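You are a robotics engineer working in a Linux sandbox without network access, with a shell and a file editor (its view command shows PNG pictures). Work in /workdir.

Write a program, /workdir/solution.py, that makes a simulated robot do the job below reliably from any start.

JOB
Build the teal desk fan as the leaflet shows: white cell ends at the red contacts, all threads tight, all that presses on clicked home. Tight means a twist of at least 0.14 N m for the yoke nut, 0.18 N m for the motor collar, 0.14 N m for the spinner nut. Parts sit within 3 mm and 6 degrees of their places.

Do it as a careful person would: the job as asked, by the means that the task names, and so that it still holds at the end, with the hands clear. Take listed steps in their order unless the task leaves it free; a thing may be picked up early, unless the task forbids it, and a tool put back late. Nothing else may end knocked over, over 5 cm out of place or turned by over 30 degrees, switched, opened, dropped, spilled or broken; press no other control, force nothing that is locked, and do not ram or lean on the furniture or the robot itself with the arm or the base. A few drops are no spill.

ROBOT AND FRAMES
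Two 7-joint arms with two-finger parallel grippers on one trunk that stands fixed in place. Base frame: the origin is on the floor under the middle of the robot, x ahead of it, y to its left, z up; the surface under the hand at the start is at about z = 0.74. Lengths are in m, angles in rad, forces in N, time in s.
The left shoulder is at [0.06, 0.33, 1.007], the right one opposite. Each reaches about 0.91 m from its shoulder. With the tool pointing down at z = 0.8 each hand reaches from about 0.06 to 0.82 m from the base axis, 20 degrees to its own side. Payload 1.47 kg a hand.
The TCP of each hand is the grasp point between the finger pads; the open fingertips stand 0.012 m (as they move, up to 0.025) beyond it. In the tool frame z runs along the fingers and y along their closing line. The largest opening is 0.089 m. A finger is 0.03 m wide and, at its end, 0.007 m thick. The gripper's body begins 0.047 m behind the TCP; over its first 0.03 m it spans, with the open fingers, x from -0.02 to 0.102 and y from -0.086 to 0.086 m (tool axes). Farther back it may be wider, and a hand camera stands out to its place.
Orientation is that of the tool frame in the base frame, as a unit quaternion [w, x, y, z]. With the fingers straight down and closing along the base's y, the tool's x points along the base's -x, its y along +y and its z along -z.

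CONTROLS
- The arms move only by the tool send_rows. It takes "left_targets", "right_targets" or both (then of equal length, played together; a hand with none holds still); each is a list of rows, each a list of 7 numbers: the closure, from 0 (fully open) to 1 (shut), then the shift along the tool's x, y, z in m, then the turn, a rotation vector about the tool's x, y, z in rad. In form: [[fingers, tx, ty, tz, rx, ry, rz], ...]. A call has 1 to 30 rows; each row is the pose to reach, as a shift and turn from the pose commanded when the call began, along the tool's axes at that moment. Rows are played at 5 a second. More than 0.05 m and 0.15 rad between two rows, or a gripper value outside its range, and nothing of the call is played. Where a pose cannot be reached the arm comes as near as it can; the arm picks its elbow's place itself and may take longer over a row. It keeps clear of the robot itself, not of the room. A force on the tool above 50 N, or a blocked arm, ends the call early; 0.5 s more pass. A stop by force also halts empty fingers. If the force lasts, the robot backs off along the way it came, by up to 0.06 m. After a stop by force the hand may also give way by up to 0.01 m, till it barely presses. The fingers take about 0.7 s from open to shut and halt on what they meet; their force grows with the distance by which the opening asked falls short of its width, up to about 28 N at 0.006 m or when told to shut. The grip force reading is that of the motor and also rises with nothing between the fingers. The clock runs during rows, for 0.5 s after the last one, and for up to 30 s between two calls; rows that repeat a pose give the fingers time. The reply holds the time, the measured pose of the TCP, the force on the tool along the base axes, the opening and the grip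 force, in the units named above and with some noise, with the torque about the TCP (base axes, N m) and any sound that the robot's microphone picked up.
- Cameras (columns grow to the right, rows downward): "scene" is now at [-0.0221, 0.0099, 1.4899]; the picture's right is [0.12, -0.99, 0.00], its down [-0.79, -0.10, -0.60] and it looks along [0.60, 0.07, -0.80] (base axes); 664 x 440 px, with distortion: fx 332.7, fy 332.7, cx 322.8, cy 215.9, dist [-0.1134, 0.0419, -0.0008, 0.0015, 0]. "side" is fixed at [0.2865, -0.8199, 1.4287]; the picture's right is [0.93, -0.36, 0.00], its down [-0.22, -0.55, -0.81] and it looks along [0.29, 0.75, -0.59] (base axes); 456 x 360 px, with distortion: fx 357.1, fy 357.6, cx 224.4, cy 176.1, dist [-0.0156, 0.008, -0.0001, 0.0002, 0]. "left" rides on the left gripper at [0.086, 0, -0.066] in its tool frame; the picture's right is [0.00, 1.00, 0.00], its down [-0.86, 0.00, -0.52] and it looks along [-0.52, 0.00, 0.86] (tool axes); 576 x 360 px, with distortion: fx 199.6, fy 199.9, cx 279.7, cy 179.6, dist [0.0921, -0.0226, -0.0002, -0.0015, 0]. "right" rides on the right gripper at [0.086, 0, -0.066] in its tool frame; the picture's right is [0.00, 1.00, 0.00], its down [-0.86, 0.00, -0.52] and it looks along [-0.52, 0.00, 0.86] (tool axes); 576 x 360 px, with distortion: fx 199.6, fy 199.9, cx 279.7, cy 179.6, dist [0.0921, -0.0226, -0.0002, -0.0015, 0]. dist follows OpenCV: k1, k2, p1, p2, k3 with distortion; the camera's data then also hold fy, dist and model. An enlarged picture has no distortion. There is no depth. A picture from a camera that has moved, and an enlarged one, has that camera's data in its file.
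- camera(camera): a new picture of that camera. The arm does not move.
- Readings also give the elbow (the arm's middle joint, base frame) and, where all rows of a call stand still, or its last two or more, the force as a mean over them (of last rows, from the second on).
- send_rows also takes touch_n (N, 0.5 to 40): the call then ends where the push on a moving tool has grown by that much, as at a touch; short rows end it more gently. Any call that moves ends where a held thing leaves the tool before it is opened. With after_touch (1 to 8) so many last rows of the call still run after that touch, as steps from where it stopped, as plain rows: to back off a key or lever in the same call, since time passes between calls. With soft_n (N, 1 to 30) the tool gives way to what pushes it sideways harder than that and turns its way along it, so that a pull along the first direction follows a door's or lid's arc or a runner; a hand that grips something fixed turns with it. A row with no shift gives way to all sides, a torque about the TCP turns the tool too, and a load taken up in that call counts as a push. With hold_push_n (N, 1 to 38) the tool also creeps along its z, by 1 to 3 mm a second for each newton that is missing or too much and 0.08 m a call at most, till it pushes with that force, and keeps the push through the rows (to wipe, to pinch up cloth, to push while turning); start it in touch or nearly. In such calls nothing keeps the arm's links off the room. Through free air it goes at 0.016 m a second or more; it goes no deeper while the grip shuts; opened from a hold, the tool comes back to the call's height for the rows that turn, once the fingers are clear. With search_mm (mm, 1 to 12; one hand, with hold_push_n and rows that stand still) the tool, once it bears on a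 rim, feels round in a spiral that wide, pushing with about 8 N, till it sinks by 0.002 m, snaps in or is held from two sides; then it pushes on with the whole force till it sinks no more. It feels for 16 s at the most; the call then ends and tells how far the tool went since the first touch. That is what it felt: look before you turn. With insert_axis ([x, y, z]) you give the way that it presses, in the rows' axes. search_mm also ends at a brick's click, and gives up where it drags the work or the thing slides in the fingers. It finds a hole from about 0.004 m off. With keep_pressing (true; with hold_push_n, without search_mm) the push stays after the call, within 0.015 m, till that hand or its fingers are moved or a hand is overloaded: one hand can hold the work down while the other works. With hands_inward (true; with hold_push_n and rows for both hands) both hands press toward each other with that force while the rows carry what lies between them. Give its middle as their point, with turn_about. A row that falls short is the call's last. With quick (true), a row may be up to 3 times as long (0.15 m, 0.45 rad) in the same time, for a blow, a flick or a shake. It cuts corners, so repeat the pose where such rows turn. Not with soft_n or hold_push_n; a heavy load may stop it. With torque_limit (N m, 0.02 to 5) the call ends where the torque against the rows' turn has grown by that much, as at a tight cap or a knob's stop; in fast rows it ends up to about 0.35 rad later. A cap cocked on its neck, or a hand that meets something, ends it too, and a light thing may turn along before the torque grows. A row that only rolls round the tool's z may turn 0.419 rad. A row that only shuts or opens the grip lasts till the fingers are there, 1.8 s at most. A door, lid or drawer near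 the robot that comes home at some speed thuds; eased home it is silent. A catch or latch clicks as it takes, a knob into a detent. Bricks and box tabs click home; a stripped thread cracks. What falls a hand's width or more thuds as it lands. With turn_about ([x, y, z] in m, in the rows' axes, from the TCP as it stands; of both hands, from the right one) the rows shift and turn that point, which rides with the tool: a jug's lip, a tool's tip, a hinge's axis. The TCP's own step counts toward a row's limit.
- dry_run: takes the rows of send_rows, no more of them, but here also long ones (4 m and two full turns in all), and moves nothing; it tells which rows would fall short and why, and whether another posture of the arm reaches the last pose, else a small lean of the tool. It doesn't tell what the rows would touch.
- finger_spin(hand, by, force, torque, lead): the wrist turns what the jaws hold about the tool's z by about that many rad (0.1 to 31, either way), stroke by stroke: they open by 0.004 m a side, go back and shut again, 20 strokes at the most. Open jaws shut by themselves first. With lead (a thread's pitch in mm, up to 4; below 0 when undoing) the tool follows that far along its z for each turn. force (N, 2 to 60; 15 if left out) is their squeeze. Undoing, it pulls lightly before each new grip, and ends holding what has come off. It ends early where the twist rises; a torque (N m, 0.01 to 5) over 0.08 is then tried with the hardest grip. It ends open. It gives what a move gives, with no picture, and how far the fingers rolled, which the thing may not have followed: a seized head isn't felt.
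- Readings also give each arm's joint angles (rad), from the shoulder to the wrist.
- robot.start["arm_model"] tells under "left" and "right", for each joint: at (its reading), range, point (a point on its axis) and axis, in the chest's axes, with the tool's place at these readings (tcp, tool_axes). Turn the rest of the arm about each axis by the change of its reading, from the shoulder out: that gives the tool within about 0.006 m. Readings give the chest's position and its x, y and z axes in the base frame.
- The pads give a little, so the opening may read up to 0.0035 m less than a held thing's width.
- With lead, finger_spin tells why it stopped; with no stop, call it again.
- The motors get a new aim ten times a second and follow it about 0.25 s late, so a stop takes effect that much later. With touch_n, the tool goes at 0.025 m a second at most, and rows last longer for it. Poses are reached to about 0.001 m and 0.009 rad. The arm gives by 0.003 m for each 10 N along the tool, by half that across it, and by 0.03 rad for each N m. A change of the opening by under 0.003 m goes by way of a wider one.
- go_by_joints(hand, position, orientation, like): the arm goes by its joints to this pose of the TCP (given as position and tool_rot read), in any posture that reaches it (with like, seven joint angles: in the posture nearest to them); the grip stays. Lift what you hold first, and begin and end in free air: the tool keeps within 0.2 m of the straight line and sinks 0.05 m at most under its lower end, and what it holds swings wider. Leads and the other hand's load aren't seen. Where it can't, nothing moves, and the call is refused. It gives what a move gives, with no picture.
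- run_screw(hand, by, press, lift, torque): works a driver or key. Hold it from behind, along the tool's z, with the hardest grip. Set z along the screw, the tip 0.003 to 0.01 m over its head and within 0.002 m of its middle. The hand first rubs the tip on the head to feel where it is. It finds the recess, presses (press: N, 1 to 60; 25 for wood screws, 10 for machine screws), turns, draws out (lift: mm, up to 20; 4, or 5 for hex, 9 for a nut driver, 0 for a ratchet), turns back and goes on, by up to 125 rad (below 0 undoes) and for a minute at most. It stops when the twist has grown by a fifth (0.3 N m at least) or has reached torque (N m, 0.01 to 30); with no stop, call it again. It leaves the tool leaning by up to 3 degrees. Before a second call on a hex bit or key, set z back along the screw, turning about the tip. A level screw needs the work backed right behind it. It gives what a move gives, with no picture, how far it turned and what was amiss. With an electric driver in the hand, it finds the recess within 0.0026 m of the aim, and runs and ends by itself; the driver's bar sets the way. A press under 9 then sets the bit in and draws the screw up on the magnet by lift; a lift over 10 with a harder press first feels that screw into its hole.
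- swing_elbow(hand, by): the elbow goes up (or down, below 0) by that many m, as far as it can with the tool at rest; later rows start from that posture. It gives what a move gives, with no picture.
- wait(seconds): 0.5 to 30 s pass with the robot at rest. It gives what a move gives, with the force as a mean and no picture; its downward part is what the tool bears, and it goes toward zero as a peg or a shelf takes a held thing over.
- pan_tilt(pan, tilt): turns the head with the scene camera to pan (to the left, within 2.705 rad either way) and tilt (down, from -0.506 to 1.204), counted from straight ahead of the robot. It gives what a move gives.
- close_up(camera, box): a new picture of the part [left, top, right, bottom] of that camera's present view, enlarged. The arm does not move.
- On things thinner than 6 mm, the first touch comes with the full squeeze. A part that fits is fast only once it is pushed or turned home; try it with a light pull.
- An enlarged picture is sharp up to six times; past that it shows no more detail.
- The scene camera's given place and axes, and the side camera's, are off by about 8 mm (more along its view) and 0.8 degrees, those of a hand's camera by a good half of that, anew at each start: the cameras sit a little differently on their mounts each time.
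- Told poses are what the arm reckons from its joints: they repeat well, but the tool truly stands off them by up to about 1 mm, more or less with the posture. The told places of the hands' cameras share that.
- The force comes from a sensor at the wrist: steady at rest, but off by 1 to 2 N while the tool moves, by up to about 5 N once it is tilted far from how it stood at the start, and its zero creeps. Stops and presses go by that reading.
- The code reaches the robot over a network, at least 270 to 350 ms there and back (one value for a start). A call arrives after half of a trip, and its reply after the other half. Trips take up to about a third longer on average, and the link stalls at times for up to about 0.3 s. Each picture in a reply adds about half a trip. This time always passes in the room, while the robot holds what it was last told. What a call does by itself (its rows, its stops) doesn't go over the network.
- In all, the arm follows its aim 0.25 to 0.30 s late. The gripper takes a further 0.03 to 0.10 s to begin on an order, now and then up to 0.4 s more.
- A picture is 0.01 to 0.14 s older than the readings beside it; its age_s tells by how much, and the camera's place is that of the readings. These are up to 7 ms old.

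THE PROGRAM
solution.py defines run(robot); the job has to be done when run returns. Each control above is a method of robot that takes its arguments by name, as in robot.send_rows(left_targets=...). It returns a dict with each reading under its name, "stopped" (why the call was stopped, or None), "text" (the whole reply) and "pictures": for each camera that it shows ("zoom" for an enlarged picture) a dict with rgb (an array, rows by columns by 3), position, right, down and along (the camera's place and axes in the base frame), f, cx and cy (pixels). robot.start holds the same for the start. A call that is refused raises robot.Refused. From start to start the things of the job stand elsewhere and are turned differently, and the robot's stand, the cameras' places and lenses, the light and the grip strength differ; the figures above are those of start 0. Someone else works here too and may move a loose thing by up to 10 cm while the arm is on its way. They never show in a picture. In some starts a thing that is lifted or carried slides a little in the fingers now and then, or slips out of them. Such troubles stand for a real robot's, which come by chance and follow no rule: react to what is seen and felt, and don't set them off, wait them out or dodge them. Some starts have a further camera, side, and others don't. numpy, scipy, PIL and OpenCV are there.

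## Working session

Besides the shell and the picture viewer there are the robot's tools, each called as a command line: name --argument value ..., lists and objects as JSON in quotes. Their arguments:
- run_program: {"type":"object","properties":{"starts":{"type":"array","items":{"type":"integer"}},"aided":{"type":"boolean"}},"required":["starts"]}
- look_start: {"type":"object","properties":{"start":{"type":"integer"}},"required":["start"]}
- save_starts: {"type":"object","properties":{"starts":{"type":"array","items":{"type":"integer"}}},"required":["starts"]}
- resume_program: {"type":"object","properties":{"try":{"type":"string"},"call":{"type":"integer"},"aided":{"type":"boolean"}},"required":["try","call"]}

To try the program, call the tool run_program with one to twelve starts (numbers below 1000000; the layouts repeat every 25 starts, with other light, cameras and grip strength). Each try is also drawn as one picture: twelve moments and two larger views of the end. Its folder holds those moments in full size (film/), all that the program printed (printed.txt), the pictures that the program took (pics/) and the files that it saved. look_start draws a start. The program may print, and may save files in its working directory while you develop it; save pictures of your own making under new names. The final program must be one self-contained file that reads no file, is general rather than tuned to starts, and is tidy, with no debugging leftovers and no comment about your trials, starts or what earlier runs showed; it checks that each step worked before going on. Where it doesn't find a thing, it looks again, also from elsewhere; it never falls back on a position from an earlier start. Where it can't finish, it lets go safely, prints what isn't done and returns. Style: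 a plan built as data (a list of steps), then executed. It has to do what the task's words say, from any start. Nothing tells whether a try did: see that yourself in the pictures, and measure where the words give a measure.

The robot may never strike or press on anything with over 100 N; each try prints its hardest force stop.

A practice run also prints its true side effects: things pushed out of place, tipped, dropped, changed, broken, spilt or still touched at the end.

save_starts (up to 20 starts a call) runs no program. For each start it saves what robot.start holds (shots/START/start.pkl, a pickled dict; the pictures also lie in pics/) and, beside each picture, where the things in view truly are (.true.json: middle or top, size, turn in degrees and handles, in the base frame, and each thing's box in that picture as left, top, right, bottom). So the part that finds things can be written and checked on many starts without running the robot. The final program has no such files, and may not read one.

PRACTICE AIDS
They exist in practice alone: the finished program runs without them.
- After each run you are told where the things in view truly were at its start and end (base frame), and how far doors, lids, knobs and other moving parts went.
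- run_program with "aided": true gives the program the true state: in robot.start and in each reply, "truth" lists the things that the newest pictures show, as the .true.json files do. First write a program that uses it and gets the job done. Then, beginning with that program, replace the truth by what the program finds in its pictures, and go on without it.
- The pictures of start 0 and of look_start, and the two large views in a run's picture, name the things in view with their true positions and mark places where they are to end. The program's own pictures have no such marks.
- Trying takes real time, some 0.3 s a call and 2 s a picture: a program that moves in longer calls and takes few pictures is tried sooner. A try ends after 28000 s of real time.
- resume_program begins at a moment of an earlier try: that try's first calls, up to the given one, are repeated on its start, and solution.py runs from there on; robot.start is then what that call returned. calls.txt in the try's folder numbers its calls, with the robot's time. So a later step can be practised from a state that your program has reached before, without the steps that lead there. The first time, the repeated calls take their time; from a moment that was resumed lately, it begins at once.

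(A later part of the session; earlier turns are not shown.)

```bash
cd /workdir/src; cat handler.py grips.py
```

```text
# --------------------------------------------------------------------------
# Handling: getting about, picking up, setting down
# --------------------------------------------------------------------------

class Handler:
    def __init__(self, robot):
        self.world = World()
        self.eyes = Eyes(robot, self.world)
        self.arms = [Arm(robot, "left"), Arm(robot, "right")]
        self.site = np.array([0.41, 0.0, TABLE_Z])
        self.failed = []

    # Getting about

    @staticmethod
    def lifted(arm, T, level):
        """The pose raised to a level, and drawn in or straightened as far as the arm needs."""
        T = raised(T, max(0.0, level - T[2, 3]))
        inward, upright = (arm.shoulder - T[:3, 3]) * (1, 1, 0), rotvec(inv(T) @ tool_down(0, 0, 0, heading_of(T)))
        ways = (way for k in range(20) for way in (shifted(T, inward * 0.02 * k), T @ pose(rotvec=upright * 0.05 * k)))
        return next((way for way in ways if arm.solve(way) is not None), None)

    def passable(self, arm, start, end, need):
        """Whether the way by the joints from start to end keeps clear of everything."""
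        load, but = ((arm.held.shape, arm.hold), [arm.held]) if arm.held else (None, [])
        first, last = (self.world.room(arm, arm.links(q)[0], arm.gap, but, load, q) for q in (start, end))
        count = int(max(np.abs(end - start)[:6].max() / 0.035, abs(end[6] - start[6]) / 0.15)) + 2
        for q in np.linspace(start, end, count + 1)[1:-1]:
            for thing, distance in self.world.room(arm, arm.links(q)[0], arm.gap, but, load, q).items():
                if distance < max(0, min(need, first.get(thing, FAR) - 1.5 * MM, last.get(thing, FAR) - 1.5 * MM)):
                    return False
        return True

    def route(self, arm, goal, need):
        """Stops on a clear way to a goal that lie above its ends, as low as will do."""
        for level in (0, 0.83, 0.86, 0.89, 0.92, 0.95, 0.98, 1.02, 1.06, 1.12, 1.2):
            up, over = (self.lifted(arm, T, level) if level > T[2, 3] + 0.01 else None for T in (arm.pose, goal))
            for stops in ([over], [up], [up, over]) if level else ([],):
                if any(T is None or self.room_now(arm, T) < need for T in stops):
                    continue
                joints = [arm.joints] + [arm.solve(T) for T in stops + [goal]]
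                if all(self.passable(arm, a, b, need) for a, b in zip(joints, joints[1:])):
                    return stops + [goal]
        return None

    def way_out(self, arm, start, joints, need=8 * MM):
        """Stops, found by steps at random, that lead from start to where the arm can swing to its rest."""
        chance, ways, rest = np.random.default_rng(0), [([], start, joints)], arm.solve(arm.rest)
        if self.passable(arm, joints, rest, need):
            return []
        for _ in range(300):
            way, T, joints = ways[int(len(ways) * chance.random() ** 2)]
            size = chance.uniform(0.02, 0.12)
            stop = shifted(backed(T, size * chance.random()), size * (UP + chance.normal(size=3)) / 2)
            stop = stop @ pose(rotvec=1.5 * size * chance.normal(size=3))
            there = arm.solve(stop)
            if self.room_now(arm, stop) > max(0, min(need, self.room_now(arm, T))) and self.passable(arm, joints, there, need):
                if self.passable(arm, there, rest, need):
                    return way + [stop]
                ways.append((way + [stop], stop, there))
        raise Trouble(f"the {arm.side} arm has no clear way")

    def room_now(self, arm, T, gap=None):
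        load, but = ((arm.held.shape, arm.hold), [arm.held]) if arm.held else (None, [])
        return self.world.least_room(arm, T, gap or arm.gap, but, load)

    def draw_clear(self, arm):
        """Lifts a hand straight up from between things."""
        heights = np.arange(0, 0.14, 0.015)
        height = next((h for h in heights if self.room_now(arm, raised(arm.aim, h)) > 8 * MM), 0)
        if height:
            self.check(arm, arm.follow(raised(arm.aim, height)))

    def open_up(self, arm):
        """Opens an empty hand fully if there is room."""
        if not arm.held and arm.closure and self.room_now(arm, arm.pose, OPEN) > 8 * MM:
            arm.follow(OPEN)

    def travel(self, arm, goal):
        """Brings a hand to a pose in free air by a clear way, with the other arm out of its way."""
        for other in self.arms:
            if other is not arm and goal is not arm.rest:
                self.park(other)
        if arm.solve(goal) is None:
            raise Trouble(f"the {arm.side} arm cannot reach its next place")
        self.draw_clear(arm)
        stops = self.route(arm, goal, 0.02) or self.route(arm, goal, 0.008)
        if not stops:
            stops = self.way_out(arm, arm.pose, arm.joints) + [arm.rest]
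            stops += [] if goal is arm.rest else self.way_out(arm, goal, arm.solve(goal))[::-1] + [goal]
        for T in stops:
            self.check(arm, arm.swing(T))
        self.open_up(arm)

    def park(self, arm):
        if norm(arm.pose[:3, 3] - arm.rest[:3, 3]) > 0.02:
            self.travel(arm, arm.rest)

    @staticmethod
    def check_hold(arm, reply):
        """Raises Trouble if the part has left the hand."""
        if arm.held and (arm.gap < arm.width - 4.5 * MM or "left the tool" in str(reply["stopped"])):
            part, arm.held = arm.held, None
            part.lose(arm.pose[:3, 3])
            raise Trouble(f"the {part.name} has slipped out of the fingers")

    def check(self, arm, reply):
        """Raises Trouble if the part has left the hand or a move was cut short."""
        self.check_hold(arm, reply)
        if reply["stopped"]:
            raise Trouble(f"the {arm.side} arm was stopped: {reply['stopped']}")

    # The hand cameras

    def calibrate(self, arm, part):
        pictures = []
        self.park(next(other for other in self.arms if other is not arm))
        toward = math.atan2(*(part.middle - arm.shoulder)[1::-1])
        for roll, ahead, aside in ((-2.4, 0.05, 0.0), (-0.8, 0.02, 0.05), (0.8, 0.07, -0.05), (2.4, 0.03, 0.0)):
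            T = tool_down(*part.middle[:2], TABLE_Z + 0.14, toward + roll * arm.sign) @ pose((ahead - 0.05, aside, 0))
            views = (self.lifted(arm, T, TABLE_Z + height) for height in (0.14, 0.17, 0.2))
            T = next((T for T in views if T is not None and self.world.least_room(arm, T, OPEN) > 0.015), None)
            if T is not None:
                self.travel(arm, T)
                pictures.append(arm.photo(bounds(part.shape, part.pose, part.doubt + 0.015)))
        self.eyes.calibrate(arm, part, pictures)
        self.eyes.glance(arm.photo(), self.world.seen_from_afar())

    # Picking up

    def reachable(self, parts, grasps):
        """Those of grasps(arm, part) that an arm can reach, whatever stands in their way, unless they failed twice."""
        for arm, part in itertools.product(self.arms, parts):
            for grasp in grasps(arm, part) if arm.sign * part.middle[1] > -0.14 and arm.calibrated else ():
                joints = arm.solve(grasp.tool)
                lookout = None if joints is None else arm.solve(grasp.lookout)
                if lookout is not None and abs(joints[6] - lookout[6]) < 1 and grasp.width + grasp.slack < OPEN:
                    grasp.cost += 0.1 * joints[6] ** 2 + 0.3 * abs(joints[4]) + 5 * max(0, 0.8 - joints[3])
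                    failures = sum(grasp.resembles(other) for other in self.failed)
                    grasp.cost += 2 * norm(grasp.tool[:2, 3] - arm.shoulder[:2]) + 4 * failures
                    if failures < 2:
                        yield grasp

    def hindrances(self, grasp):
        """What is in the way of a grasp; sets how far the fingers open for it, and adds the cost of a tight fit."""
        arm, part = grasp.arm, grasp.part
        for spare, cost in ((8 * MM, 0.0), (4 * MM, 0.5), (2.2 * MM, 1.5)):
            grasp.gap = min(OPEN, grasp.width + grasp.slack + 2 * spare)
            rooms = [self.world.room(arm, backed(grasp.tool, back), grasp.gap) for back in (0, 0.025, 0.05)]
            rooms.append(self.world.room(arm, grasp.lookout, OPEN))
            rooms.append(self.world.room(arm, raised(grasp.tool, 0.02), grasp.width, [part]))
            least = {thing: min(room.get(thing, FAR) for room in rooms) for thing in set().union(*rooms)}
            least[None] += 0.0 if least[None] < 3 * MM else FAR
            for thing in self.world.kit(part):
                least[thing] = least.get(thing, FAR) + thing.doubt + 2 * MM
            blocking = {thing for thing, distance in least.items() if distance < 2 * MM}
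            if not blocking:
                grasp.cost += cost + 1.5 * ramp(min(d for thing, d in least.items() if thing is not part), 0.015, 0)
                break
        return blocking

    def best_grasp(self, grasps):
        best = None
        for grasp in sorted(grasps, key=lambda grasp: grasp.cost):
            if best and grasp.cost >= best.cost:
                break
            if not self.hindrances(grasp) and (not best or grasp.cost < best.cost):
                best = grasp
        return best

    def look_at(self, arm, part):
        """Measures a loose part from where the hand is."""
        picture = arm.photo(bounds(part.shape, part.pose, part.doubt + 0.035))
        radius = 1.5 * part.doubt + 8 * MM
        sight = self.eyes.spot(part, picture, radius)
        if (part.unsure or sight.score < 0.75) and not part.aslant:
            other = self.eyes.spot(part, picture, radius + 8 * MM, any_way=True)
            sight = other if part.unsure or other.score > sight.score + 0.1 else sight
        part.unsure = False
        if sight.score < LIKELY and sight.agreement * sight.share < 0.65:
            part.lose()
            raise Trouble(f"the {part.name} is not where it was seen")
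        self.eyes.settle(part, sight.pose)
        self.eyes.glance(picture, self.world.seen_from_afar())
        if part.shape is CELL:
            part.aslant = self.world.on_rack(part.pose) or part.middle[2] > TABLE_Z + CELL.middle[2] + 2 * MM
        if part.aslant:
            here = arm.aim
            aside = max((here @ pose((0, 0.05 * k, -0.01)) for k in BOTH), key=lambda T: self.world.least_room(arm, T, OPEN))
            self.check(arm, arm.follow(aside))
            part.pose = self.eyes.triangulate(part, [picture, arm.photo(bounds(part.shape, part.pose, 0.02))]).pose
            self.check(arm, arm.follow(here))

    def pick(self, options):
        """Picks a part up by the best of the grasps that options() gives, as seen from close by."""
        grasp = self.best_grasp(options())
        for _ in range(4):
            if grasp is None:
                return None
            arm, part, lookout = grasp.arm, grasp.part, grasp.lookout
            self.failed.append(grasp)
            self.travel(arm, lookout)
            self.look_at(arm, part)
            self.failed.pop()
            grasps = list(options())
            for other in grasps:
                turn = norm(rotvec(inv(lookout) @ other.tool))
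                other.near = other.arm is arm and other.part is part and turn < 0.5 and norm((other.lookout - lookout)[:3, 3]) < 0.04
                other.cost += turn if other.near else 3
            grasp = self.best_grasp(grasps)
            if grasp and grasp.near:
                self.failed.append(grasp)
                self.take(grasp)
                self.failed.pop()
                self.check(arm, arm.follow(raised(arm.aim, 0.025)))
                return arm
        return None

    def take(self, grasp):
        """Brings the fingers down round a part and shuts them."""
        arm, part = grasp.arm, grasp.part
        stopped = arm.follow(grasp.gap, backed(grasp.tool, grasp.depth + 8 * MM), touch_n=7)["stopped"]
        if not stopped:
            picture = self.eyes.among_others(part, arm.photo(bounds(part.shape, part.pose, 0.015)))
            sight = fit(part.shape, [picture], part.pose, on_level(part.shape, 2 * MM, 0.02, part.pose), 2 * MM)
            trace("last look", part.name, sight.agreement, sight.share, sight.values * 1000, sight, picture, part.shape)
            if sight.agreement < 0.3:
                arm.follow(grasp.lookout, OPEN)
                part.doubt = 0.03
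                raise Trouble(f"the {part.name} is no longer under the hand")
            stopped = arm.follow(grasp.tool, touch_n=7)["stopped"] or arm.follow(0.0)["stopped"]
        trace("shut", part.name, arm.gap * 1000, grasp.width * 1000, arm.force, stopped)
        if stopped or not -4 * MM < arm.gap - grasp.width < grasp.slack + 1.5 * MM:
            arm.follow(grasp.gap, grasp.lookout, OPEN)
            part.doubt, part.unsure = 0.01, True
            raise Trouble(f"the fingers did not get the {part.name}")
        arm.held, arm.hold, arm.width = part, inv(arm.pose) @ grasp.tool @ grasp.hold, grasp.width
        arm.hold[1, 3] = grasp.hold[1, 3]
        part.unsure, part.aslant = part.aslant and part.shape is not CELL or toppled(part.pose), False

    def feel(self, arm):
        """Looks how the part sits in the fingers: as it was taken, unless it has clearly slid, turned or swung."""
        part, shape = arm.held, arm.held.shape
        picture = arm.photo(bounds(shape, arm.pose @ arm.hold, 12 * MM))
        T, pads = arm.pose @ arm.hold, arm.pose @ pose((0, 0, fingertip(arm.width) - 5 * MM))
        spin, upright = 0.004 * bool(shape.period), flat(*pads[:3, 3], heading_of(pads))
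        lower = raised(T, -2.5 * MM)
        sights = [(0.0, fit(shape, [picture], T, (2 * MM, 0.6 * MM, 0.3 * MM, 0.001, 0.003, spin), 2 * MM, pads)),
                  (0.12, fit_widely(shape, picture, lower, (0.3 * MM, 0.6 * MM, 2.5 * MM, 0.001, 0.003, spin), upright)),
                  (0.33, fit_widely(shape, picture, lower, (2 * MM, 0.6 * MM, 2 * MM, 0.002, 0.08, 2 * spin), pads))]
        if shape in HELD_BY_A_ROUND:
            sights.append((0.18, fit_widely(shape, picture, T, (2 * MM, 0.6 * MM, 2 * MM, 0.002, 0.003, 0.05), pads)))
        ratings = [(sight.agreement > AGREED) * (sight.agreement - handicap) for handicap, sight in sights]
        sight = sights[np.argmax(ratings)][1]
        trace("held", part.name, ("firm", "SUNK", "SWUNG", "TURNED")[np.argmax(ratings)], *(one.agreement for _, one in sights),
              twist(inv(pads) @ sight.pose @ inv(T) @ pads) * 1000, sight, picture, shape)
        if sight.agreement > AGREED:
            arm.hold = inv(arm.pose) @ sight.pose

    # Finding what is lost

    def two_views(self, centre, radius):
        """Two pictures of a place, from above and a hand's width apart; none if no hand can get there."""
        for arm in sorted((arm for arm in self.arms if arm.calibrated), key=lambda arm: norm(arm.shoulder - centre)):
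            toward = math.atan2(*(centre - arm.shoulder)[1::-1])
            for height, lean in itertools.product(radius + np.array([0.14, 0.18, 0.22, 0.28]), (0.45, 0.65, 0.9)):
                T = tool_down(*centre, toward, lean)
                T = shifted(T, -T[:3, :3] @ (arm.mount[:3, 3] + arm.mount[:3, 2] * height))
                first, second = (T @ pose((0, 0.045 * k, 0)) for k in BOTH)
                room = min(self.world.least_room(arm, at, OPEN) for at in (first, T, second))
                if room > 0.015 and self.route(arm, first, 0.008):
                    region = np.vstack([grid(centre + UP * rise, radius + 0.02, radius / 3) for rise in (0, 0.05)])
                    self.travel(arm, first)
                    picture = arm.photo(region)
                    self.check(arm, arm.follow(second))
                    return [picture, arm.photo(region)]
        return []

    def leads(self, part):
        """Places where a lost part may be, each with a radius, the likeliest first."""
        for arm in self.arms:
            self.park(arm)
        sights = self.eyes.candidates(part, self.eyes.overview(), self.world.places(1.5 * coarseness(part.shape)))
        for sight in sights[:3]:
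            trace("candidate", part.name, sight.score, apply(sight.pose, part.shape.middle), tilt_of(sight.pose))
            if sight.score > 0.5:
                yield apply(sight.pose, part.shape.middle), 0.03 + part.shape.radius
        large = [other.middle for other in self.world.standing([self.world.leaflet]) if other.shape.radius > 0.065]
        near = max(large, key=lambda middle: middle[2], default=self.site) if part.last_seen is None else part.last_seen
        for places in ([near], large, self.world.places(0.17) + (0.07, 0.07, 0)):
            for place in sorted(places, key=lambda place: norm(place - near)):
                yield place, 0.12

    def find(self, part):
        """Looks for a lost part, from afar and then from close by; tells whether it is found."""
        seen = []
        for place, radius in self.leads(part):
            centre = np.r_[place[:2], TABLE_Z]
            if any(norm(centre - other) + radius < reach + 0.04 and radius <= reach for other, reach in seen):
                continue
            seen.append((centre, radius))
            pictures = self.two_views(centre, radius)
            trace("VIEWS", part.name, centre, radius, pictures)
            if pictures and any(look(part, pictures, centre, radius) for look in (self.eyes.on_mat, self.eyes.on_things)):
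                self.eyes.glance(pictures[0], [other for other in self.world.loose() if other is not part], 0.025)
                return True
        return False

    # Setting down

    def let_go(self, arm, T, spare=5 * MM):
        """Opens the fingers a little and draws them off the part, which is left at T."""
        part, arm.held = arm.held, None
        part.pose, part.doubt, part.pixel = T, 0.0, None
        back = fingertip(arm.width) - apply(arm.hold, part.shape.corners)[:, 2].min() + 0.025
        self.check(arm, arm.follow(min(OPEN, max(arm.width, arm.gap) + 2 * spare), backed(arm.aim, back)))
        self.open_up(arm)

    @staticmethod
    def releasing(arm, T):
        """The tool pose that puts the held part at T, or as near above it as the hand can come."""
        tool = T @ inv(arm.hold)
        lowest = min(hand_corners(tool, gap)[:, 2].min() for gap in (arm.width, min(OPEN, arm.width + 0.01)))
        return raised(tool, max(0.0, TABLE_Z + MM - lowest))

    def set_down(self, arm, T):
        """Sets what the hand holds on the bench at T."""
        self.travel(arm, raised(self.releasing(arm, T), 0.025))
        self.feel(arm)
        tool = self.releasing(arm, T)
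        if not arm.follow(raised(tool, 0.02), raised(tool, 5 * MM), touch_n=6)["stopped"]:
            arm.follow(raised(tool, -7 * MM), touch_n=3, step=3 * MM)
        trace("set down", (arm.pose - tool)[:3, 3] * 1000, arm.force)
        part = arm.held
        if (arm.pose - tool)[2, 3] > 4.5 * MM:
            self.world.taken.append(T[:3, 3])
            self.check(arm, arm.follow(raised(tool, 0.04)))
            raise Trouble(f"something lies under the {part.name}")
        self.let_go(arm, T)
        part.unsure |= toppled(T)
        part.doubt = 0.012 if part.unsure else 3 * MM

    def handy(self, part, T):
        """Whether a hand could take the part that is now held again from T, to fit it or to stand it up."""
        part.pose, part.doubt = T, 5 * MM
        grasps = righting_grasps if toppled(T) else functools.partial(named_grasps, grips=FITTING_GRIPS[part.shape])
        return any(not self.hindrances(grasp) for grasp in self.reachable([part], grasps))

    def resting_place(self, arm, rest=None):
        """A free place on the bench for what the hand holds, lying like rest, from which a hand can take it again."""
        part = arm.held
        if rest is None:
            rest = arm.pose @ arm.hold
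            rest = rest if toppled(rest) and part.shape is not CELL else np.eye(4)
        rest = grounded(part.shape, rest)
        places = self.world.places(0.02)
        reach = np.linalg.norm(places[:, :2] - arm.shoulder[:2], axis=1)
        radius = np.linalg.norm(apply(rest, part.shape.corners)[:, :2], axis=1).max()
        free = self.world.free_floor(places, [part]) - radius
        off_site = np.linalg.norm(places - self.site, axis=1) - radius
        cost = np.abs(reach - 0.5) + 4 * np.maximum(0, 0.07 - free) + 3 * np.maximum(0, 0.2 - off_site)
        cost += 0.3 * np.linalg.norm(places - arm.pose[:3, 3], axis=1) + np.maximum(0, -arm.sign * places[:, 1])
        usable = (free > 0.02) & (off_site > 0.12) & (reach > 0.33) & (reach < 0.68)
        heading = heading_of(rest @ inv(arm.hold))
        for place in places[usable][np.argsort(cost[usable])][:200:2]:
            toward = math.atan2(*(place - arm.shoulder)[1::-1])
            for turn in (0, 0.5, -0.5, 1.2, -1.2, 2.0, -2.0, 2.7, -2.7):
                T = flat(*place, toward + turn - heading) @ rest
                tool = self.releasing(arm, T)
                rooms = (self.world.room(arm, at, OPEN, [part]) for at in (tool, raised(tool, 0.02), backed(tool, 0.06)))
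                clear = all(distance > (0.015 if thing else 0) for room in rooms for thing, distance in room.items())
                if clear and self.handy(part, T):
                    return T
        raise Trouble(f"there is no free place for the {part.name}")

    def stand_up(self, part):
        """Turns a toppled part back by a quarter turn, if a hand can get at it for that."""
        arm = self.pick(lambda: self.reachable([part], righting_grasps))
        if arm:
            lean = max(RIGHTING_LEANS, key=lambda lean: abs(lean - lean_of(arm.pose)))
            rest = tool_down(0, 0, 0, 0, lean) @ arm.hold
            self.set_down(arm, self.resting_place(arm, rest if toppled(rest) else np.eye(4)))
        return arm

    def fetch(self, part, depth=0):
        """Brings a part that is too far off or hemmed in to a free place, after whatever is in the way."""
        def options(awkward=True):
            return self.reachable([part], functools.partial(fetching_grasps, awkward=awkward))

        arm = self.pick(functools.partial(options, awkward=False))
        if not arm:
            self.eyes.check_leaflet()
            arm = self.pick(options)
        if arm:
            return self.set_down(arm, self.resting_place(arm))
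        loose = set(self.world.loose()) - {part}
        blocking = [things for things in map(self.hindrances, sorted(options(), key=lambda grasp: grasp.cost)) if things <= loose]
        if not blocking or depth > 1:
            raise Trouble(f"the {part.name} cannot be reached")
        for other in min(blocking, key=len):
            self.fetch(other, depth + 1)


# --------------------------------------------------------------------------
# Ways to take hold of the parts
# --------------------------------------------------------------------------

@dataclass(frozen=True)
class Grip:
    """The fingers close on width round the place at, their tips as low as tip (mm, in the part's frame).

    turns are the sides (degrees) on which the hand's camera may be.
    """
    width: float
    tip: float
    turns: tuple = (0,)
    at: tuple = (0, 0)
    cost: float = 0.0

    def tool(self, turn, lean=0.0):
        """The tool's pose in the part's frame."""
        heel = 11.5 * np.clip(lean / 0.6, -1, 1)
        height = self.tip + (15.5 - abs(heel)) * abs(math.sin(lean))
        tips = tool_down(self.at[0] * MM, self.at[1] * MM, height * MM, math.radians(turn), lean)
        return tips @ pose((heel * MM, 0, -fingertip(self.width * MM)))


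EVERY_SIDE = tuple(range(0, 360, 15))

FITTING_GRIPS = {
    BASE: [Grip(73.3, 12.5, (90, 270), (0, -4))],
    WEIGHT: [Grip(64, 10.5, (0,)), Grip(12, 12, (90,), cost=0.5)],
    CELL: [Grip(18.4, 3.5, (0, 180))],
    BOARD: [Grip(49.7, 15, (90,)), Grip(21.2, 7, (0,), cost=1.0)],
    SHELL: [Grip(8, 33.5, EVERY_SIDE, (0, 14))],
    KNOB: [Grip(20, 3)],
    YOKE: [Grip(8, 68, (90, 270), (76, 0))],
    NUT: [Grip(30, 5)],
    DRUM: [Grip(38, 7, (90,)), Grip(38, 7, (60, 75, 105, 120), cost=0.5), Grip(38, 7, (0, 30, 150), cost=1.0)],
    CLIP: [Grip(31, 4, (0, 180), (6, 0))],
    MOTOR: [Grip(22, 17.5, (90,))],
    COLLAR: [Grip(46.3, 4)],
    IMPELLER: [Grip(26, 12.7, (0, 18, 36, 54))],
    SPINNER: [Grip(22.4, 2.5)],
    GRILLE: [Grip(42.2, 25)],
    CAP: [Grip(38, 6.5)],
}

FETCHING_GRIPS = {
    **FITTING_GRIPS,
    WEIGHT: [Grip(12, 3, (90,)), Grip(64, 3, (0,), cost=0.3)],
    CELL: [Grip(18.4, tip, (0, 180), (x, 0), abs(x) / 20 + tip / 5) for x in (0, -12, 12, -24, 24) for tip in (3.5, 6.5)],
    BOARD: [Grip(49.7, 12, (90,)), Grip(21.2, 3, (0,))],
    YOKE: [Grip(8, 55, (90, 270), (76, 0)), Grip(26, 55, (0, 180), (76, 0), cost=0.3)],
    DRUM: [Grip(38, 6, EVERY_SIDE[:12])],
    CLIP: [Grip(14, 2.5, (90,)), Grip(31, 2.5, (0,))],
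    MOTOR: [Grip(22, 4, (90,)), Grip(28, 4, (0, 15, 30, 150, 165))],
    CAP: [Grip(38, 2.5)],
}

LEANS = np.radians((-33, -24, -14, 0, 15, 26, 33, 38, 42, 46, 53))
SKEWS = (-45, -38, -30, -22, -15, -7, 0, 7, 15, 22, 30, 38, 45)
RIGHTING_LEANS = np.radians((-33, 57))
HELD_BY_A_ROUND = (BOARD, SHELL, DRUM, IMPELLER)
HANDLES = {YOKE: slice(1, 3), BOARD: slice(2), COLLAR: slice(1, 2)}


def likenesses(shape, T):
    """The poses in which a shape looks as it does at T."""
    step = shape.period or math.radians(15)
    return [T @ flat(yaw=k * step) for k in range(round(2 * math.pi / step))]


@dataclass
class Grasp:
    """hold is the part's pose in the tool's frame. The fingers may meet it up to slack sooner than at width."""
    arm: Arm
    part: Part
    tool: np.ndarray
    hold: np.ndarray
    width: float
    cost: float
    slack: float = 0.0
    gap: float = OPEN
    near: bool = False

    @property
    def depth(self):
        """How far the hand must draw back for its fingertips to be clear of the part."""
        return fingertip(self.width) - apply(self.hold, self.part.shape.corners)[:, 2].min()

    def resembles(self, other):
        apart = norm(rotvec(inv(self.tool) @ other.tool)) + 30 * norm((self.tool - other.tool)[:3, 3]) if other.part is self.part else 1
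        return other.arm is self.arm and apart < 0.7

    @property
    def lookout(self):
        return backed(self.tool, max(self.depth + 0.035, 0.9 * self.part.shape.radius + 0.01))


def named_grasps(arm, part, grips, leans=(0.0,), skews=(0,)):
    """The grasps that grips stand for. With a skew (degrees) the closing fingers turn the part into line."""
    for grip, lean, skew in itertools.product(grips, leans, skews):
        slack = 0.7 * MM * abs(skew) if part.shape.period else 0.0
        for turn in grip.turns:
            tool, hold = grip.tool(turn + skew, lean), inv(grip.tool(turn, lean))
            for T in likenesses(part.shape, part.pose):
                yield Grasp(arm, part, T @ tool, hold, grip.width * MM, grip.cost + max(2 * lean, -4 * lean) + abs(skew) / 10, slack)


def toppled_grasps(arm, part, leans, skews=(0,)):
    """Grasps whose closing line is the axis about which the part has fallen over, or askew to that (degrees)."""
    top, shape = part.pose[:3, 2], part.shape
    if shape.period:
        lines = [line * k for line in part.pose[:3, :2].T for k in BOTH if abs(line[2]) < 0.5]
    elif top[2] > -0.9:
        lines = [np.cross(top, UP) / norm(top[:2]) * k for k in BOTH]
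    else:
        lines = [T[:3, 0] for T in likenesses(shape, part.pose)]
    for solid, line, lean, skew in itertools.product(shape.solids[HANDLES.get(shape, slice(1))], lines, leans, skews):
        slant = pose(rotvec=(0 if skew else math.asin(line[2]), 0, 0))
        frame = flat(yaw=math.atan2(-line[0], line[1]) + math.radians(skew)) @ slant
        whole = apply(inv(frame) @ part.pose, shape.corners)
        corners = whole if skew else apply(inv(frame) @ part.pose, solid.corners)
        (x, y, z), span, floor = (corners.min(0) + corners.max(0)) / 2, np.ptp(corners[:, 1]), whole[:, 2].min()
        width = min(span, *np.ptp(solid.corners, axis=0)) if skew else span
        for depth, cost in ((12, 0.0), (3, 1.0)):
            grip = Grip(width / MM, max(2.5, (z - floor) / MM - depth))
            tool = frame @ flat(x, y, floor) @ grip.tool(0, lean)
            yield Grasp(arm, part, tool, inv(tool) @ part.pose, width, abs(lean) + cost + 2 * bool(skew), span - width)


def righting_grasps(arm, part):
    """Grasps with which a toppled part can be turned back by a quarter turn."""
    for grasp in toppled_grasps(arm, part, RIGHTING_LEANS):
        if grasp.tool[:3, 2] @ part.pose[:3, 2] < 0 or part.pose[2, 2] < -0.8:
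            yield grasp


def fetching_grasps(arm, part, awkward):
    """Grasps by which a part can be moved. The awkward ones are askew, or near an edge of the fingers."""
    if toppled(part.pose):
        grasps = list(toppled_grasps(arm, part, LEANS, (0, 90, -25, 25, -55, 55) if awkward else (0,)))
    else:
        skews = (0,) if not awkward else SKEWS if part.shape.period else (0, -7, 7)
        grasps = list(named_grasps(arm, part, FETCHING_GRIPS[part.shape], LEANS, skews))
    shifts = [pose((11 * MM * k, 0, 0)) for k in BOTH if awkward]
    return grasps + [replace(grasp, tool=grasp.tool @ shift, hold=inv(shift) @ grasp.hold, cost=grasp.cost + 1)
                     for grasp in grasps if abs(lean_of(grasp.tool)) < 0.01 for shift in shifts]
```

```bash
cd /workdir/src; cat eyes.py world.py
```

```text
# --------------------------------------------------------------------------
# Looking: the survey of the bench, close looks, and the hand cameras' mounts
# --------------------------------------------------------------------------

LIKELY = 0.55
AGREED = 0.5
MOUNT_SPREAD = (5 * MM, 5 * MM, 8 * MM, 0.012, 0.012, 0.012)


def plausibility(sight):
    """Where it fits about as well either way, a part is taken to stand upright."""
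    return sight.score - 0.05 * toppled(sight.pose)


class Eyes:
    def __init__(self, robot, world):
        self.robot, self.world = robot, world
        self.scene = Camera(robot, "scene")
        self.survey_view, self.landmarks = None, []

    def find_bench(self):
        """Finds the leaflet and, by it, the bench."""
        self.robot.pan_tilt(pan=0.0, tilt=0.9)
        picture = self.scene.photo()
        start = search(LEAFLET, picture, grid((0.85, 0, TABLE_Z), 0.25, 0.01), yaws=(-0.05, 0, 0.05), keep=1)[0]
        self.world.leaflet.pose = fit(LEAFLET, [picture], start, on_level(LEAFLET), 0.02).pose
        picture.screen(LEAFLET, self.world.leaflet.pose)
        places = grid(apply(self.world.leaflet.pose, (-0.22, 0, 0)), 0.1, 0.01)
        start = search(BENCH, picture, places, yaws=(-0.02, 0, 0.02), keep=1)[0]
        self.world.bench = fit(BENCH, [picture], start, on_level(BENCH), 0.02).pose

    def check_leaflet(self):
        """Measures the leaflet's place anew, with what has been learnt about the scene camera."""
        leaflet = self.world.leaflet
        picture = self.scene.photo(bounds(LEAFLET, leaflet.pose, 0.03))
        sight = fit(LEAFLET, [picture], leaflet.pose, on_level(LEAFLET), 0.015)
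        trace("leaflet", "", sight.agreement, sight.values * 1000, sight, picture, LEAFLET)
        leaflet.pose, leaflet.doubt = sight.pose, 3 * MM

    def overview(self):
        """The whole bench as the scene camera shows it."""
        corners = [[(x + i, y + k, z) for i in (0, 0.42) for k in (0, 0.42) for z in (0, 0.03)]
                   for x in (-0.42, -0.02) for y in (-0.6, -0.21, 0.18)]
        tiles = [self.scene.enlarge(apply(self.world.bench, tile)) for tile in corners]
        return Picture(mosaic(tiles), self.scene.correction, self.scene.cast)

    def survey(self):
        """Looks over the whole bench for all parts."""
        picture = self.overview()
        self.survey_view = picture.view()
        self.sort_out(picture, list(self.world.parts.values()), self.world.places, 0.012)
        for part in self.world.standing([self.world.leaflet]):
            part.pixel = picture.project(part.middle)

    def candidates(self, part, picture, places):
        """What could be a lost part that lies any way on the mat, best first."""
        view = picture.view()
        for other in self.world.standing():
            view.screen(other.shape, other.pose)
        sights = [sight for rest in rests(part.shape) for sight in sightings(part.shape, view, places, rest, 3)]
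        return sorted(sights, key=lambda sight: -plausibility(sight))

    def on_mat(self, part, pictures, centre, radius):
        """Looks in two pictures for a lost part on the mat; tells whether both show it in the same place."""
        for sight in self.candidates(part, pictures[0], grid(centre, radius, 1.5 * coarseness(part.shape)))[:3]:
            trace("on mat", part.name, sight.score, apply(sight.pose, part.shape.middle), tilt_of(sight.pose), sight, pictures[0], part.shape)
            if sight.score > LIKELY + 0.05:
                part.pose, part.doubt = sight.pose, 2 * MM
                other = self.spot(part, pictures[1], 6 * MM)
                if other.score > LIKELY + 0.05 and norm(apply(other.pose, part.shape.middle) - part.middle) < 2.5 * MM:
                    return True
                part.pose = None
        return False

    def on_things(self, part, pictures, centre, radius):
        """Looks in two pictures for a lost part that rests on other things; tells whether they show it."""
        shape, views = part.shape, [picture.view(cluttered=True) for picture in pictures]
        for other, view in itertools.product(self.world.standing(), views):
            view.screen(other.shape, other.pose)
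        tolerance = max(shape.radius / 8, 2 * MM)
        places = self.world.nooks(shape, centre, radius, 1.5 * tolerance)
        twins = [other.middle for other in self.world.standing() if other.shape is shape]
        for twin in twins:
            places = places[np.linalg.norm(places - twin, axis=1) > 0.012]
        for sight in search_freely(shape, views, places, tolerance):
            middle = apply(sight.pose, shape.middle)
            trace("on things", part.name, sight.score, sight.agreement, sight.share, middle, tilt_of(sight.pose), sight, views[0], shape)
            if sight.score < LIKELY + 0.1:
                break
            if all(norm(middle - twin) > 0.01 for twin in twins):
                part.pose, part.doubt, part.aslant = sight.pose, MM, True
                return True
        return False

    def sort_out(self, picture, wanted, places, doubt):
        """Gives the wanted parts the likeliest of what the picture shows, the large ones first."""
        picture.screen(LEAFLET, self.world.leaflet.pose)
        large = [part for part in wanted if part.shape.radius > 0.05 or part.shape in (CELL, RACK)]
        for group in [[part] for part in large] + [[part for part in wanted if part not in large]]:
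            seen = {shape: sightings(shape, picture, places(1.5 * coarseness(shape)), keep=2 + 4 * (len(group) > 1))
                    for shape in {part.shape for part in group}}
            while group:
                rated = [(score(part.shape, picture, sight), part, sight) for part in group for sight in seen[part.shape]]
                value, part, sight = max(rated, key=lambda item: item[0], default=(0, None, None))
                if value < (0.42 if part and part.shape in (CELL, RACK) else LIKELY):
                    break
                part.pose, part.doubt = sight.pose, doubt
                picture.screen(part.shape, part.pose)
                group = [other for other in group if other is not part]
                trace("seen", part.name, value, sight, picture, part.shape)
        for part in wanted:
            if part.shape is CELL and part.pose is not None and self.world.on_rack(part.pose):
                ray = picture.camera[:3, 3] - part.middle
                part.pose, part.aslant = shifted(part.pose, ray * RACK_FLOOR / ray[2]), True

    def settle(self, part, T, doubt=0.0):
        """Notes a well measured pose, and corrects by it what only the scene camera has seen."""
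        moved = part.pose is None or norm(T[:2, 3] - part.pose[:2, 3]) > 2 * part.doubt + 5 * MM
        part.pose, part.doubt = T, doubt
        pixel, part.pixel = part.pixel, None
        if pixel is None or moved:
            return
        self.landmarks.append((pixel, part.middle))
        pixels, points = (np.array(x) for x in zip(*self.landmarks))
        view = self.survey_view

        def misses(x):
            seen = view.pixels(apply(inv(view.told @ nudge(x)), points))
            return np.r_[(seen - pixels).ravel() / 1.5, x / (0.008, 0.008, 0.012, 0.014, 0.014, 0.014)]

        self.scene.correction = nudge(least_squares(misses, np.zeros(6), loss="soft_l1", x_scale=0.01).x)
        view.camera = view.told @ self.scene.correction
        for other in self.world.standing():
            if other.pixel is not None:
                ray = view.camera[:3, :3] @ np.r_[(other.pixel - view.centre) / view.f, 1]
                middle = view.camera[:3, 3] + ray * (other.middle[2] - view.camera[2, 3]) / ray[2]
                other.pose = shifted(other.pose, middle - other.middle)
                other.doubt = min(other.doubt, 2 * MM + 0.02 * np.linalg.norm(points - middle, axis=1).min())

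    def among_others(self, part, picture):
        """The picture, with the well known things near a part noted in it."""
        view = picture.view(cluttered=part.aslant)
        for other in self.world.standing([part]):
            if other.doubt < 5 * MM and other.shape is not RACK and norm(other.middle - part.middle) < 0.25:
                view.screen(other.shape, other.pose)
        return view

    def spot(self, part, picture, radius, any_way=False):
        """Finds a loose part within radius of where it is thought to lie."""
        view, shape = self.among_others(part, picture), part.shape
        centre = np.r_[part.middle[:2], TABLE_Z]
        places = grid(centre, radius, 1.5 * coarseness(shape))
        ways = rests(shape) if any_way else [shifted(part.pose, -centre)]
        poses = [T for rest in ways for T in search(shape, view, places, rest, keep=2 + 2 * (radius > 0.04))]
        sight = max((polish(shape, view, T) for T in poses), key=plausibility)
        trace("spot", part.name, sight.score, sight, view, shape)
        return sight

    def locate(self, part, picture, start=None):
        """Fits a fitted part's place on its level, where the other parts of the fan may hide it."""
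        view, shape, start = picture.view(), part.shape, part.pose if start is None else start
        for other in self.world.fan():
            if other is not part:
                view.screen(other.shape, other.pose)
        sight = fit_widely(shape, view, start, on_level(shape, 2 * MM, 0.025))
        if sight.agreement < AGREED:
            wider = fit_widely(shape, view, start, on_level(shape, 4 * MM, 0.07))
            sight = max(sight, fit_widely(shape, view, wider.pose, on_level(shape, MM, 0.01)), key=lambda one: one.agreement)
        if sight.doubt[5] > 0.008:
            sight.pose[:3, :3] = start[:3, :3]
        trace("locate", part.name, sight.agreement, sight.share, twist(inv(part.pose) @ sight.pose) * 1000, sight.doubt[5] * 1000, sight, view, shape)
        return sight

    def find_fan(self):
        """Finds the fan with the scene camera."""
        shell = self.world.parts["shell"]
        part = shell if shell.fitted else self.world.parts["base"]
        picture, centre = self.overview(), np.r_[part.middle[:2], TABLE_Z]
        for other in self.world.loose():
            picture.screen(other.shape, other.pose)
        places = grid(centre, 0.12, 1.5 * coarseness(part.shape))
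        poses = search(part.shape, picture, places, shifted(part.pose, -centre), np.linspace(-0.6, 0.6, 9), 4)
        sight = max((polish(part.shape, picture, T) for T in poses), key=lambda result: result.score)
        trace("fan", part.name, sight.score, twist(inv(part.pose) @ sight.pose) * 1000, sight, picture, part.shape)
        if sight.score > 0.4:
            self.world.move_fan(part, sight.pose)

    def triangulate(self, part, pictures):
        """Fits the height and slant of a part, too, from pictures taken at different places."""
        views, shape = [self.among_others(part, picture) for picture in pictures], part.shape
        frame = part.pose @ pose(shape.middle)
        ray = views[0].camera[:3, 3] - part.middle
        starts = [shifted(frame @ pose(rotvec=(0, pitch, 0)) @ pose(-shape.middle), ray / ray[2] * rise)
                  for pitch in (-0.2, 0, 0.2) for rise in (-6 * MM, 0, 6 * MM)]
        sight = max((fit_freely(shape, views, T, 3 * MM) for T in starts), key=lambda result: result.agreement)
        trace("triangulate", part.name, sight.agreement, sight.pose[:3, 3] * 1000, tilt_of(sight.pose), sight, views[0], shape)
        return sight

    def glance(self, picture, parts, radius=0.0):
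        """Improves the places of those of the parts that a picture shows well."""
        for part in parts:
            in_view = picture.shows(picture.project(bounds(part.shape, part.pose))).all()
            if in_view and picture.grain(part.middle) < 1.3 * MM:
                sight = self.spot(part, picture, max(radius, 1.5 * part.doubt + 4 * MM))
                if sight.score > 0.7 and sight.share > 0.8:
                    self.settle(part, sight.pose, 1.5 * MM)

    def calibrate(self, arm, part, pictures):
        """Works out how a hand's camera sits from pictures of one part taken from several sides."""
        sights = [self.spot(part, picture, 0.04) for picture in pictures]
        views = [(picture, sight) for picture, sight in zip(pictures, sights) if sight.score > 0.45]
        if len(views) < 3:
            raise Trouble(f"the {arm.side} hand's camera does not show the {part.name}")
        start = views[0][1].pose
        marks = bounds(part.shape, np.eye(4))
        spread = np.array([*on_level(part.shape), *MOUNT_SPREAD])

        def placing(x):
            return [inv(picture.told @ nudge(x[6:])) @ start @ nudge(x[:6]) for picture, _ in views]

        def misses(x):
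            return np.concatenate([x] + [(picture.pixels(apply(place, marks)) - picture.project(apply(sight.pose, marks))).ravel() / 8
                                         for (picture, sight), place in zip(views, placing(x * spread))])

        rough = least_squares(misses, np.zeros(12), loss="soft_l1").x * spread
        pictures = [picture for picture, _ in views]
        sight_line = np.mean([apply(place, part.shape.middle) for place in placing(rough)], 0)
        guesses = [rough + np.r_[np.zeros(6), sight_line / norm(sight_line) * depth * MM, 0, 0, 0] for depth in range(-12, 13, 3)]
        for _ in range(2):
            results = [(adjust(part.shape, pictures, lambda x: placing(guess + x), spread, 2.5 * MM), guess) for guess in guesses]
            result, guess = max(results, key=lambda item: item[0].agreement)
            agreement, values = result.agreement, guess + result.values
            guesses = [values]
        trace("calibrate", arm.side, agreement, values[6:] * 1000)
        if agreement < 0.4:
            raise Trouble(f"the pictures of the {part.name} do not agree with each other")
        arm.camera.correction, arm.calibrated = nudge(values[6:]), True
        self.settle(part, start @ nudge(values[:6]))


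# --------------------------------------------------------------------------
# What is where, and how much room the hands have
# --------------------------------------------------------------------------

STOCK = dict(base=BASE, shell=SHELL, drum=DRUM, grille=GRILLE, yoke=YOKE, impeller=IMPELLER,
             cell1=CELL, cell2=CELL, rack=RACK, board=BOARD, collar=COLLAR, motor=MOTOR, spinner=SPINNER,
             nut=NUT, knob1=KNOB, knob2=KNOB, cap=CAP, weight1=WEIGHT, weight2=WEIGHT, clip1=CLIP, clip2=CLIP)
FAR = 0.04


@dataclass(eq=False)
class Part:
    name: str
    shape: Shape
    pose: np.ndarray = None
    doubt: float = 0.0
    fitted: bool = False
    pixel: np.ndarray = None
    last_seen: np.ndarray = None
    aslant: bool = False
    unsure: bool = False
    searches: int = 0

    def lose(self, near=None):
        self.last_seen = self.middle if near is None else near
        self.pose = self.pixel = None
        self.fitted = self.aslant = self.unsure = False
        self.searches = 0

    @property
    def middle(self):
        return apply(self.pose, self.shape.middle)


def bounds(shape, T, margin=0.0):
    """The corners of a box round a shape."""
    low, high = shape.corners.min(0) - margin, shape.corners.max(0) + margin
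    return apply(T, list(itertools.product(*zip(low, high))))


class World:
    def __init__(self):
        self.parts = {name: Part(name, shape) for name, shape in STOCK.items()}
        self.leaflet = Part("leaflet", LEAFLET, doubt=0.015)
        self.bench, self.taken = None, []

    def standing(self, but=()):
        """Everything whose place is known."""
        return [part for part in (self.leaflet, *self.parts.values()) if part.pose is not None and part not in but]

    def loose(self):
        return [part for part in self.standing() if not part.fitted and part.shape not in (LEAFLET, RACK)]

    def seen_from_afar(self):
        return [part for part in self.standing() if part.pixel is not None]

    def fan(self):
        return [part for part in self.standing() if part.fitted]

    def move_fan(self, part, T):
        """Notes that the fan stands so that this part of it is at T."""
        change = T @ inv(part.pose)
        for other in self.fan():
            other.pose = change @ other.pose

    def on_rack(self, T):
        """Whether a cell at T overlaps the rack."""
        rack = self.parts["rack"].pose
        axis = apply(T, [(x * MM, 0, 0) for x in (-22, 0, 22)])
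        return rack is not None and np.all(np.abs(apply(inv(rack), axis)[:, :2]) < RACK.corners.max(0)[:2], 1).any()

    def kit(self, part):
        """A part, and what may be as close to the fingers as it is: for a cell, the rack and what lies in that."""
        if part.shape is not CELL:
            return {part}
        return {part, self.parts["rack"], *(other for other in self.loose() if other.shape is CELL and other.aslant)}

    def places(self, step):
        """A grid over the part of the bench on which things may lie."""
        xy = np.mgrid[-0.39:0.37:step, -0.58:0.58:step].reshape(2, -1).T
        return apply(self.bench, np.c_[xy, np.zeros(len(xy))])

    def nooks(self, shape, centre, radius, step):
        """Places round a centre for the middle of a part that rests on or against other things."""
        things = self.standing([self.leaflet])
        cloud = np.vstack([apply(thing.pose, thing.shape.cloud) for thing in things])
        heights = np.arange(TABLE_Z + 5 * MM, cloud[:, 2].max() + shape.radius, step)
        places = np.vstack([grid((*centre[:2], height), radius, step) for height in heights])
        return places[np.isfinite(cKDTree(cloud).query(places, distance_upper_bound=shape.radius)[0])]

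    def gaps(self, T, boxes, but=(), mirrored=False):
        """How far boxes (in the frame T) are from each thing that is near."""
        back, near = inv(T), {}
        parts = self.standing(but)
        fold = (lambda points: np.c_[points[:, 0], np.abs(points[:, 1]), points[:, 2]]) if mirrored else np.asarray
        rough = box_distance(boxes, fold(apply(back, [part.middle for part in parts])))
        for part, distance in zip(parts, rough):
            if distance < part.shape.radius + FAR:
                near[part] = box_distance(boxes, fold(apply(back @ part.pose, part.shape.cloud))).min() - part.doubt
        return near

    def room(self, arm, T, gap, but=(), load=None, joints=None):
        """The room round a hand at T, with its arm and what it carries, by thing; None stands for the furniture."""
        near = self.gaps(T, hand_boxes(round(gap, 3)), but, mirrored=True)
        joints = arm.solve(T) if joints is None else joints
        if joints is None:
            return {None: -1.0}
        _, elbow, wrist = arm.links(joints)
        limb, outline = np.linspace(elbow, wrist, 6), hand_corners(T, gap)
        walls = [(BENCH.corners.max(0)[:2] - apply(inv(self.bench), points)[:, :2]).min() - thick
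                 for points, thick in ((outline, 0.0), (limb, 0.065))]
        near[None] = min(*walls, limb[:, 2].min() - TABLE_Z - 0.07, outline[:, 2].min() - TABLE_Z + 2 * MM)
        for part in self.standing(but):
            if np.linalg.norm(limb - part.middle, axis=1).min() < part.shape.radius + 0.1:
                cloud = apply(part.pose, part.shape.cloud[::3])
                near[part] = min(near.get(part, FAR), np.linalg.norm(cloud - limb[:, None], axis=2).min() - 0.065)
        if load is not None:
            shape, hold = load
            box = np.array([[shape.corners.min(0), shape.corners.max(0)]])
            for part, distance in self.gaps(T @ hold, box, but).items():
                near[part] = min(near.get(part, FAR), distance)
            near[None] = min(near[None], bounds(shape, T @ hold)[:, 2].min() - TABLE_Z)
        return near

    def least_room(self, *arguments, **options):
        return min(FAR, *self.room(*arguments, **options).values())

    def free_floor(self, places, but=()):
        """For each place on the bench, how far the nearest thing or edge is."""
        free = (BENCH.corners.max(0)[:2] - np.abs(apply(inv(self.bench), places)[:, :2])).min(1)
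        for part in self.standing(but):
            tree = cKDTree(apply(part.pose, part.shape.cloud)[:, :2])
            free = np.minimum(free, tree.query(places[:, :2])[0] - part.doubt)
        for place in self.taken:
            free = np.minimum(free, np.linalg.norm(places - place, axis=1) - 0.05)
        return free
```

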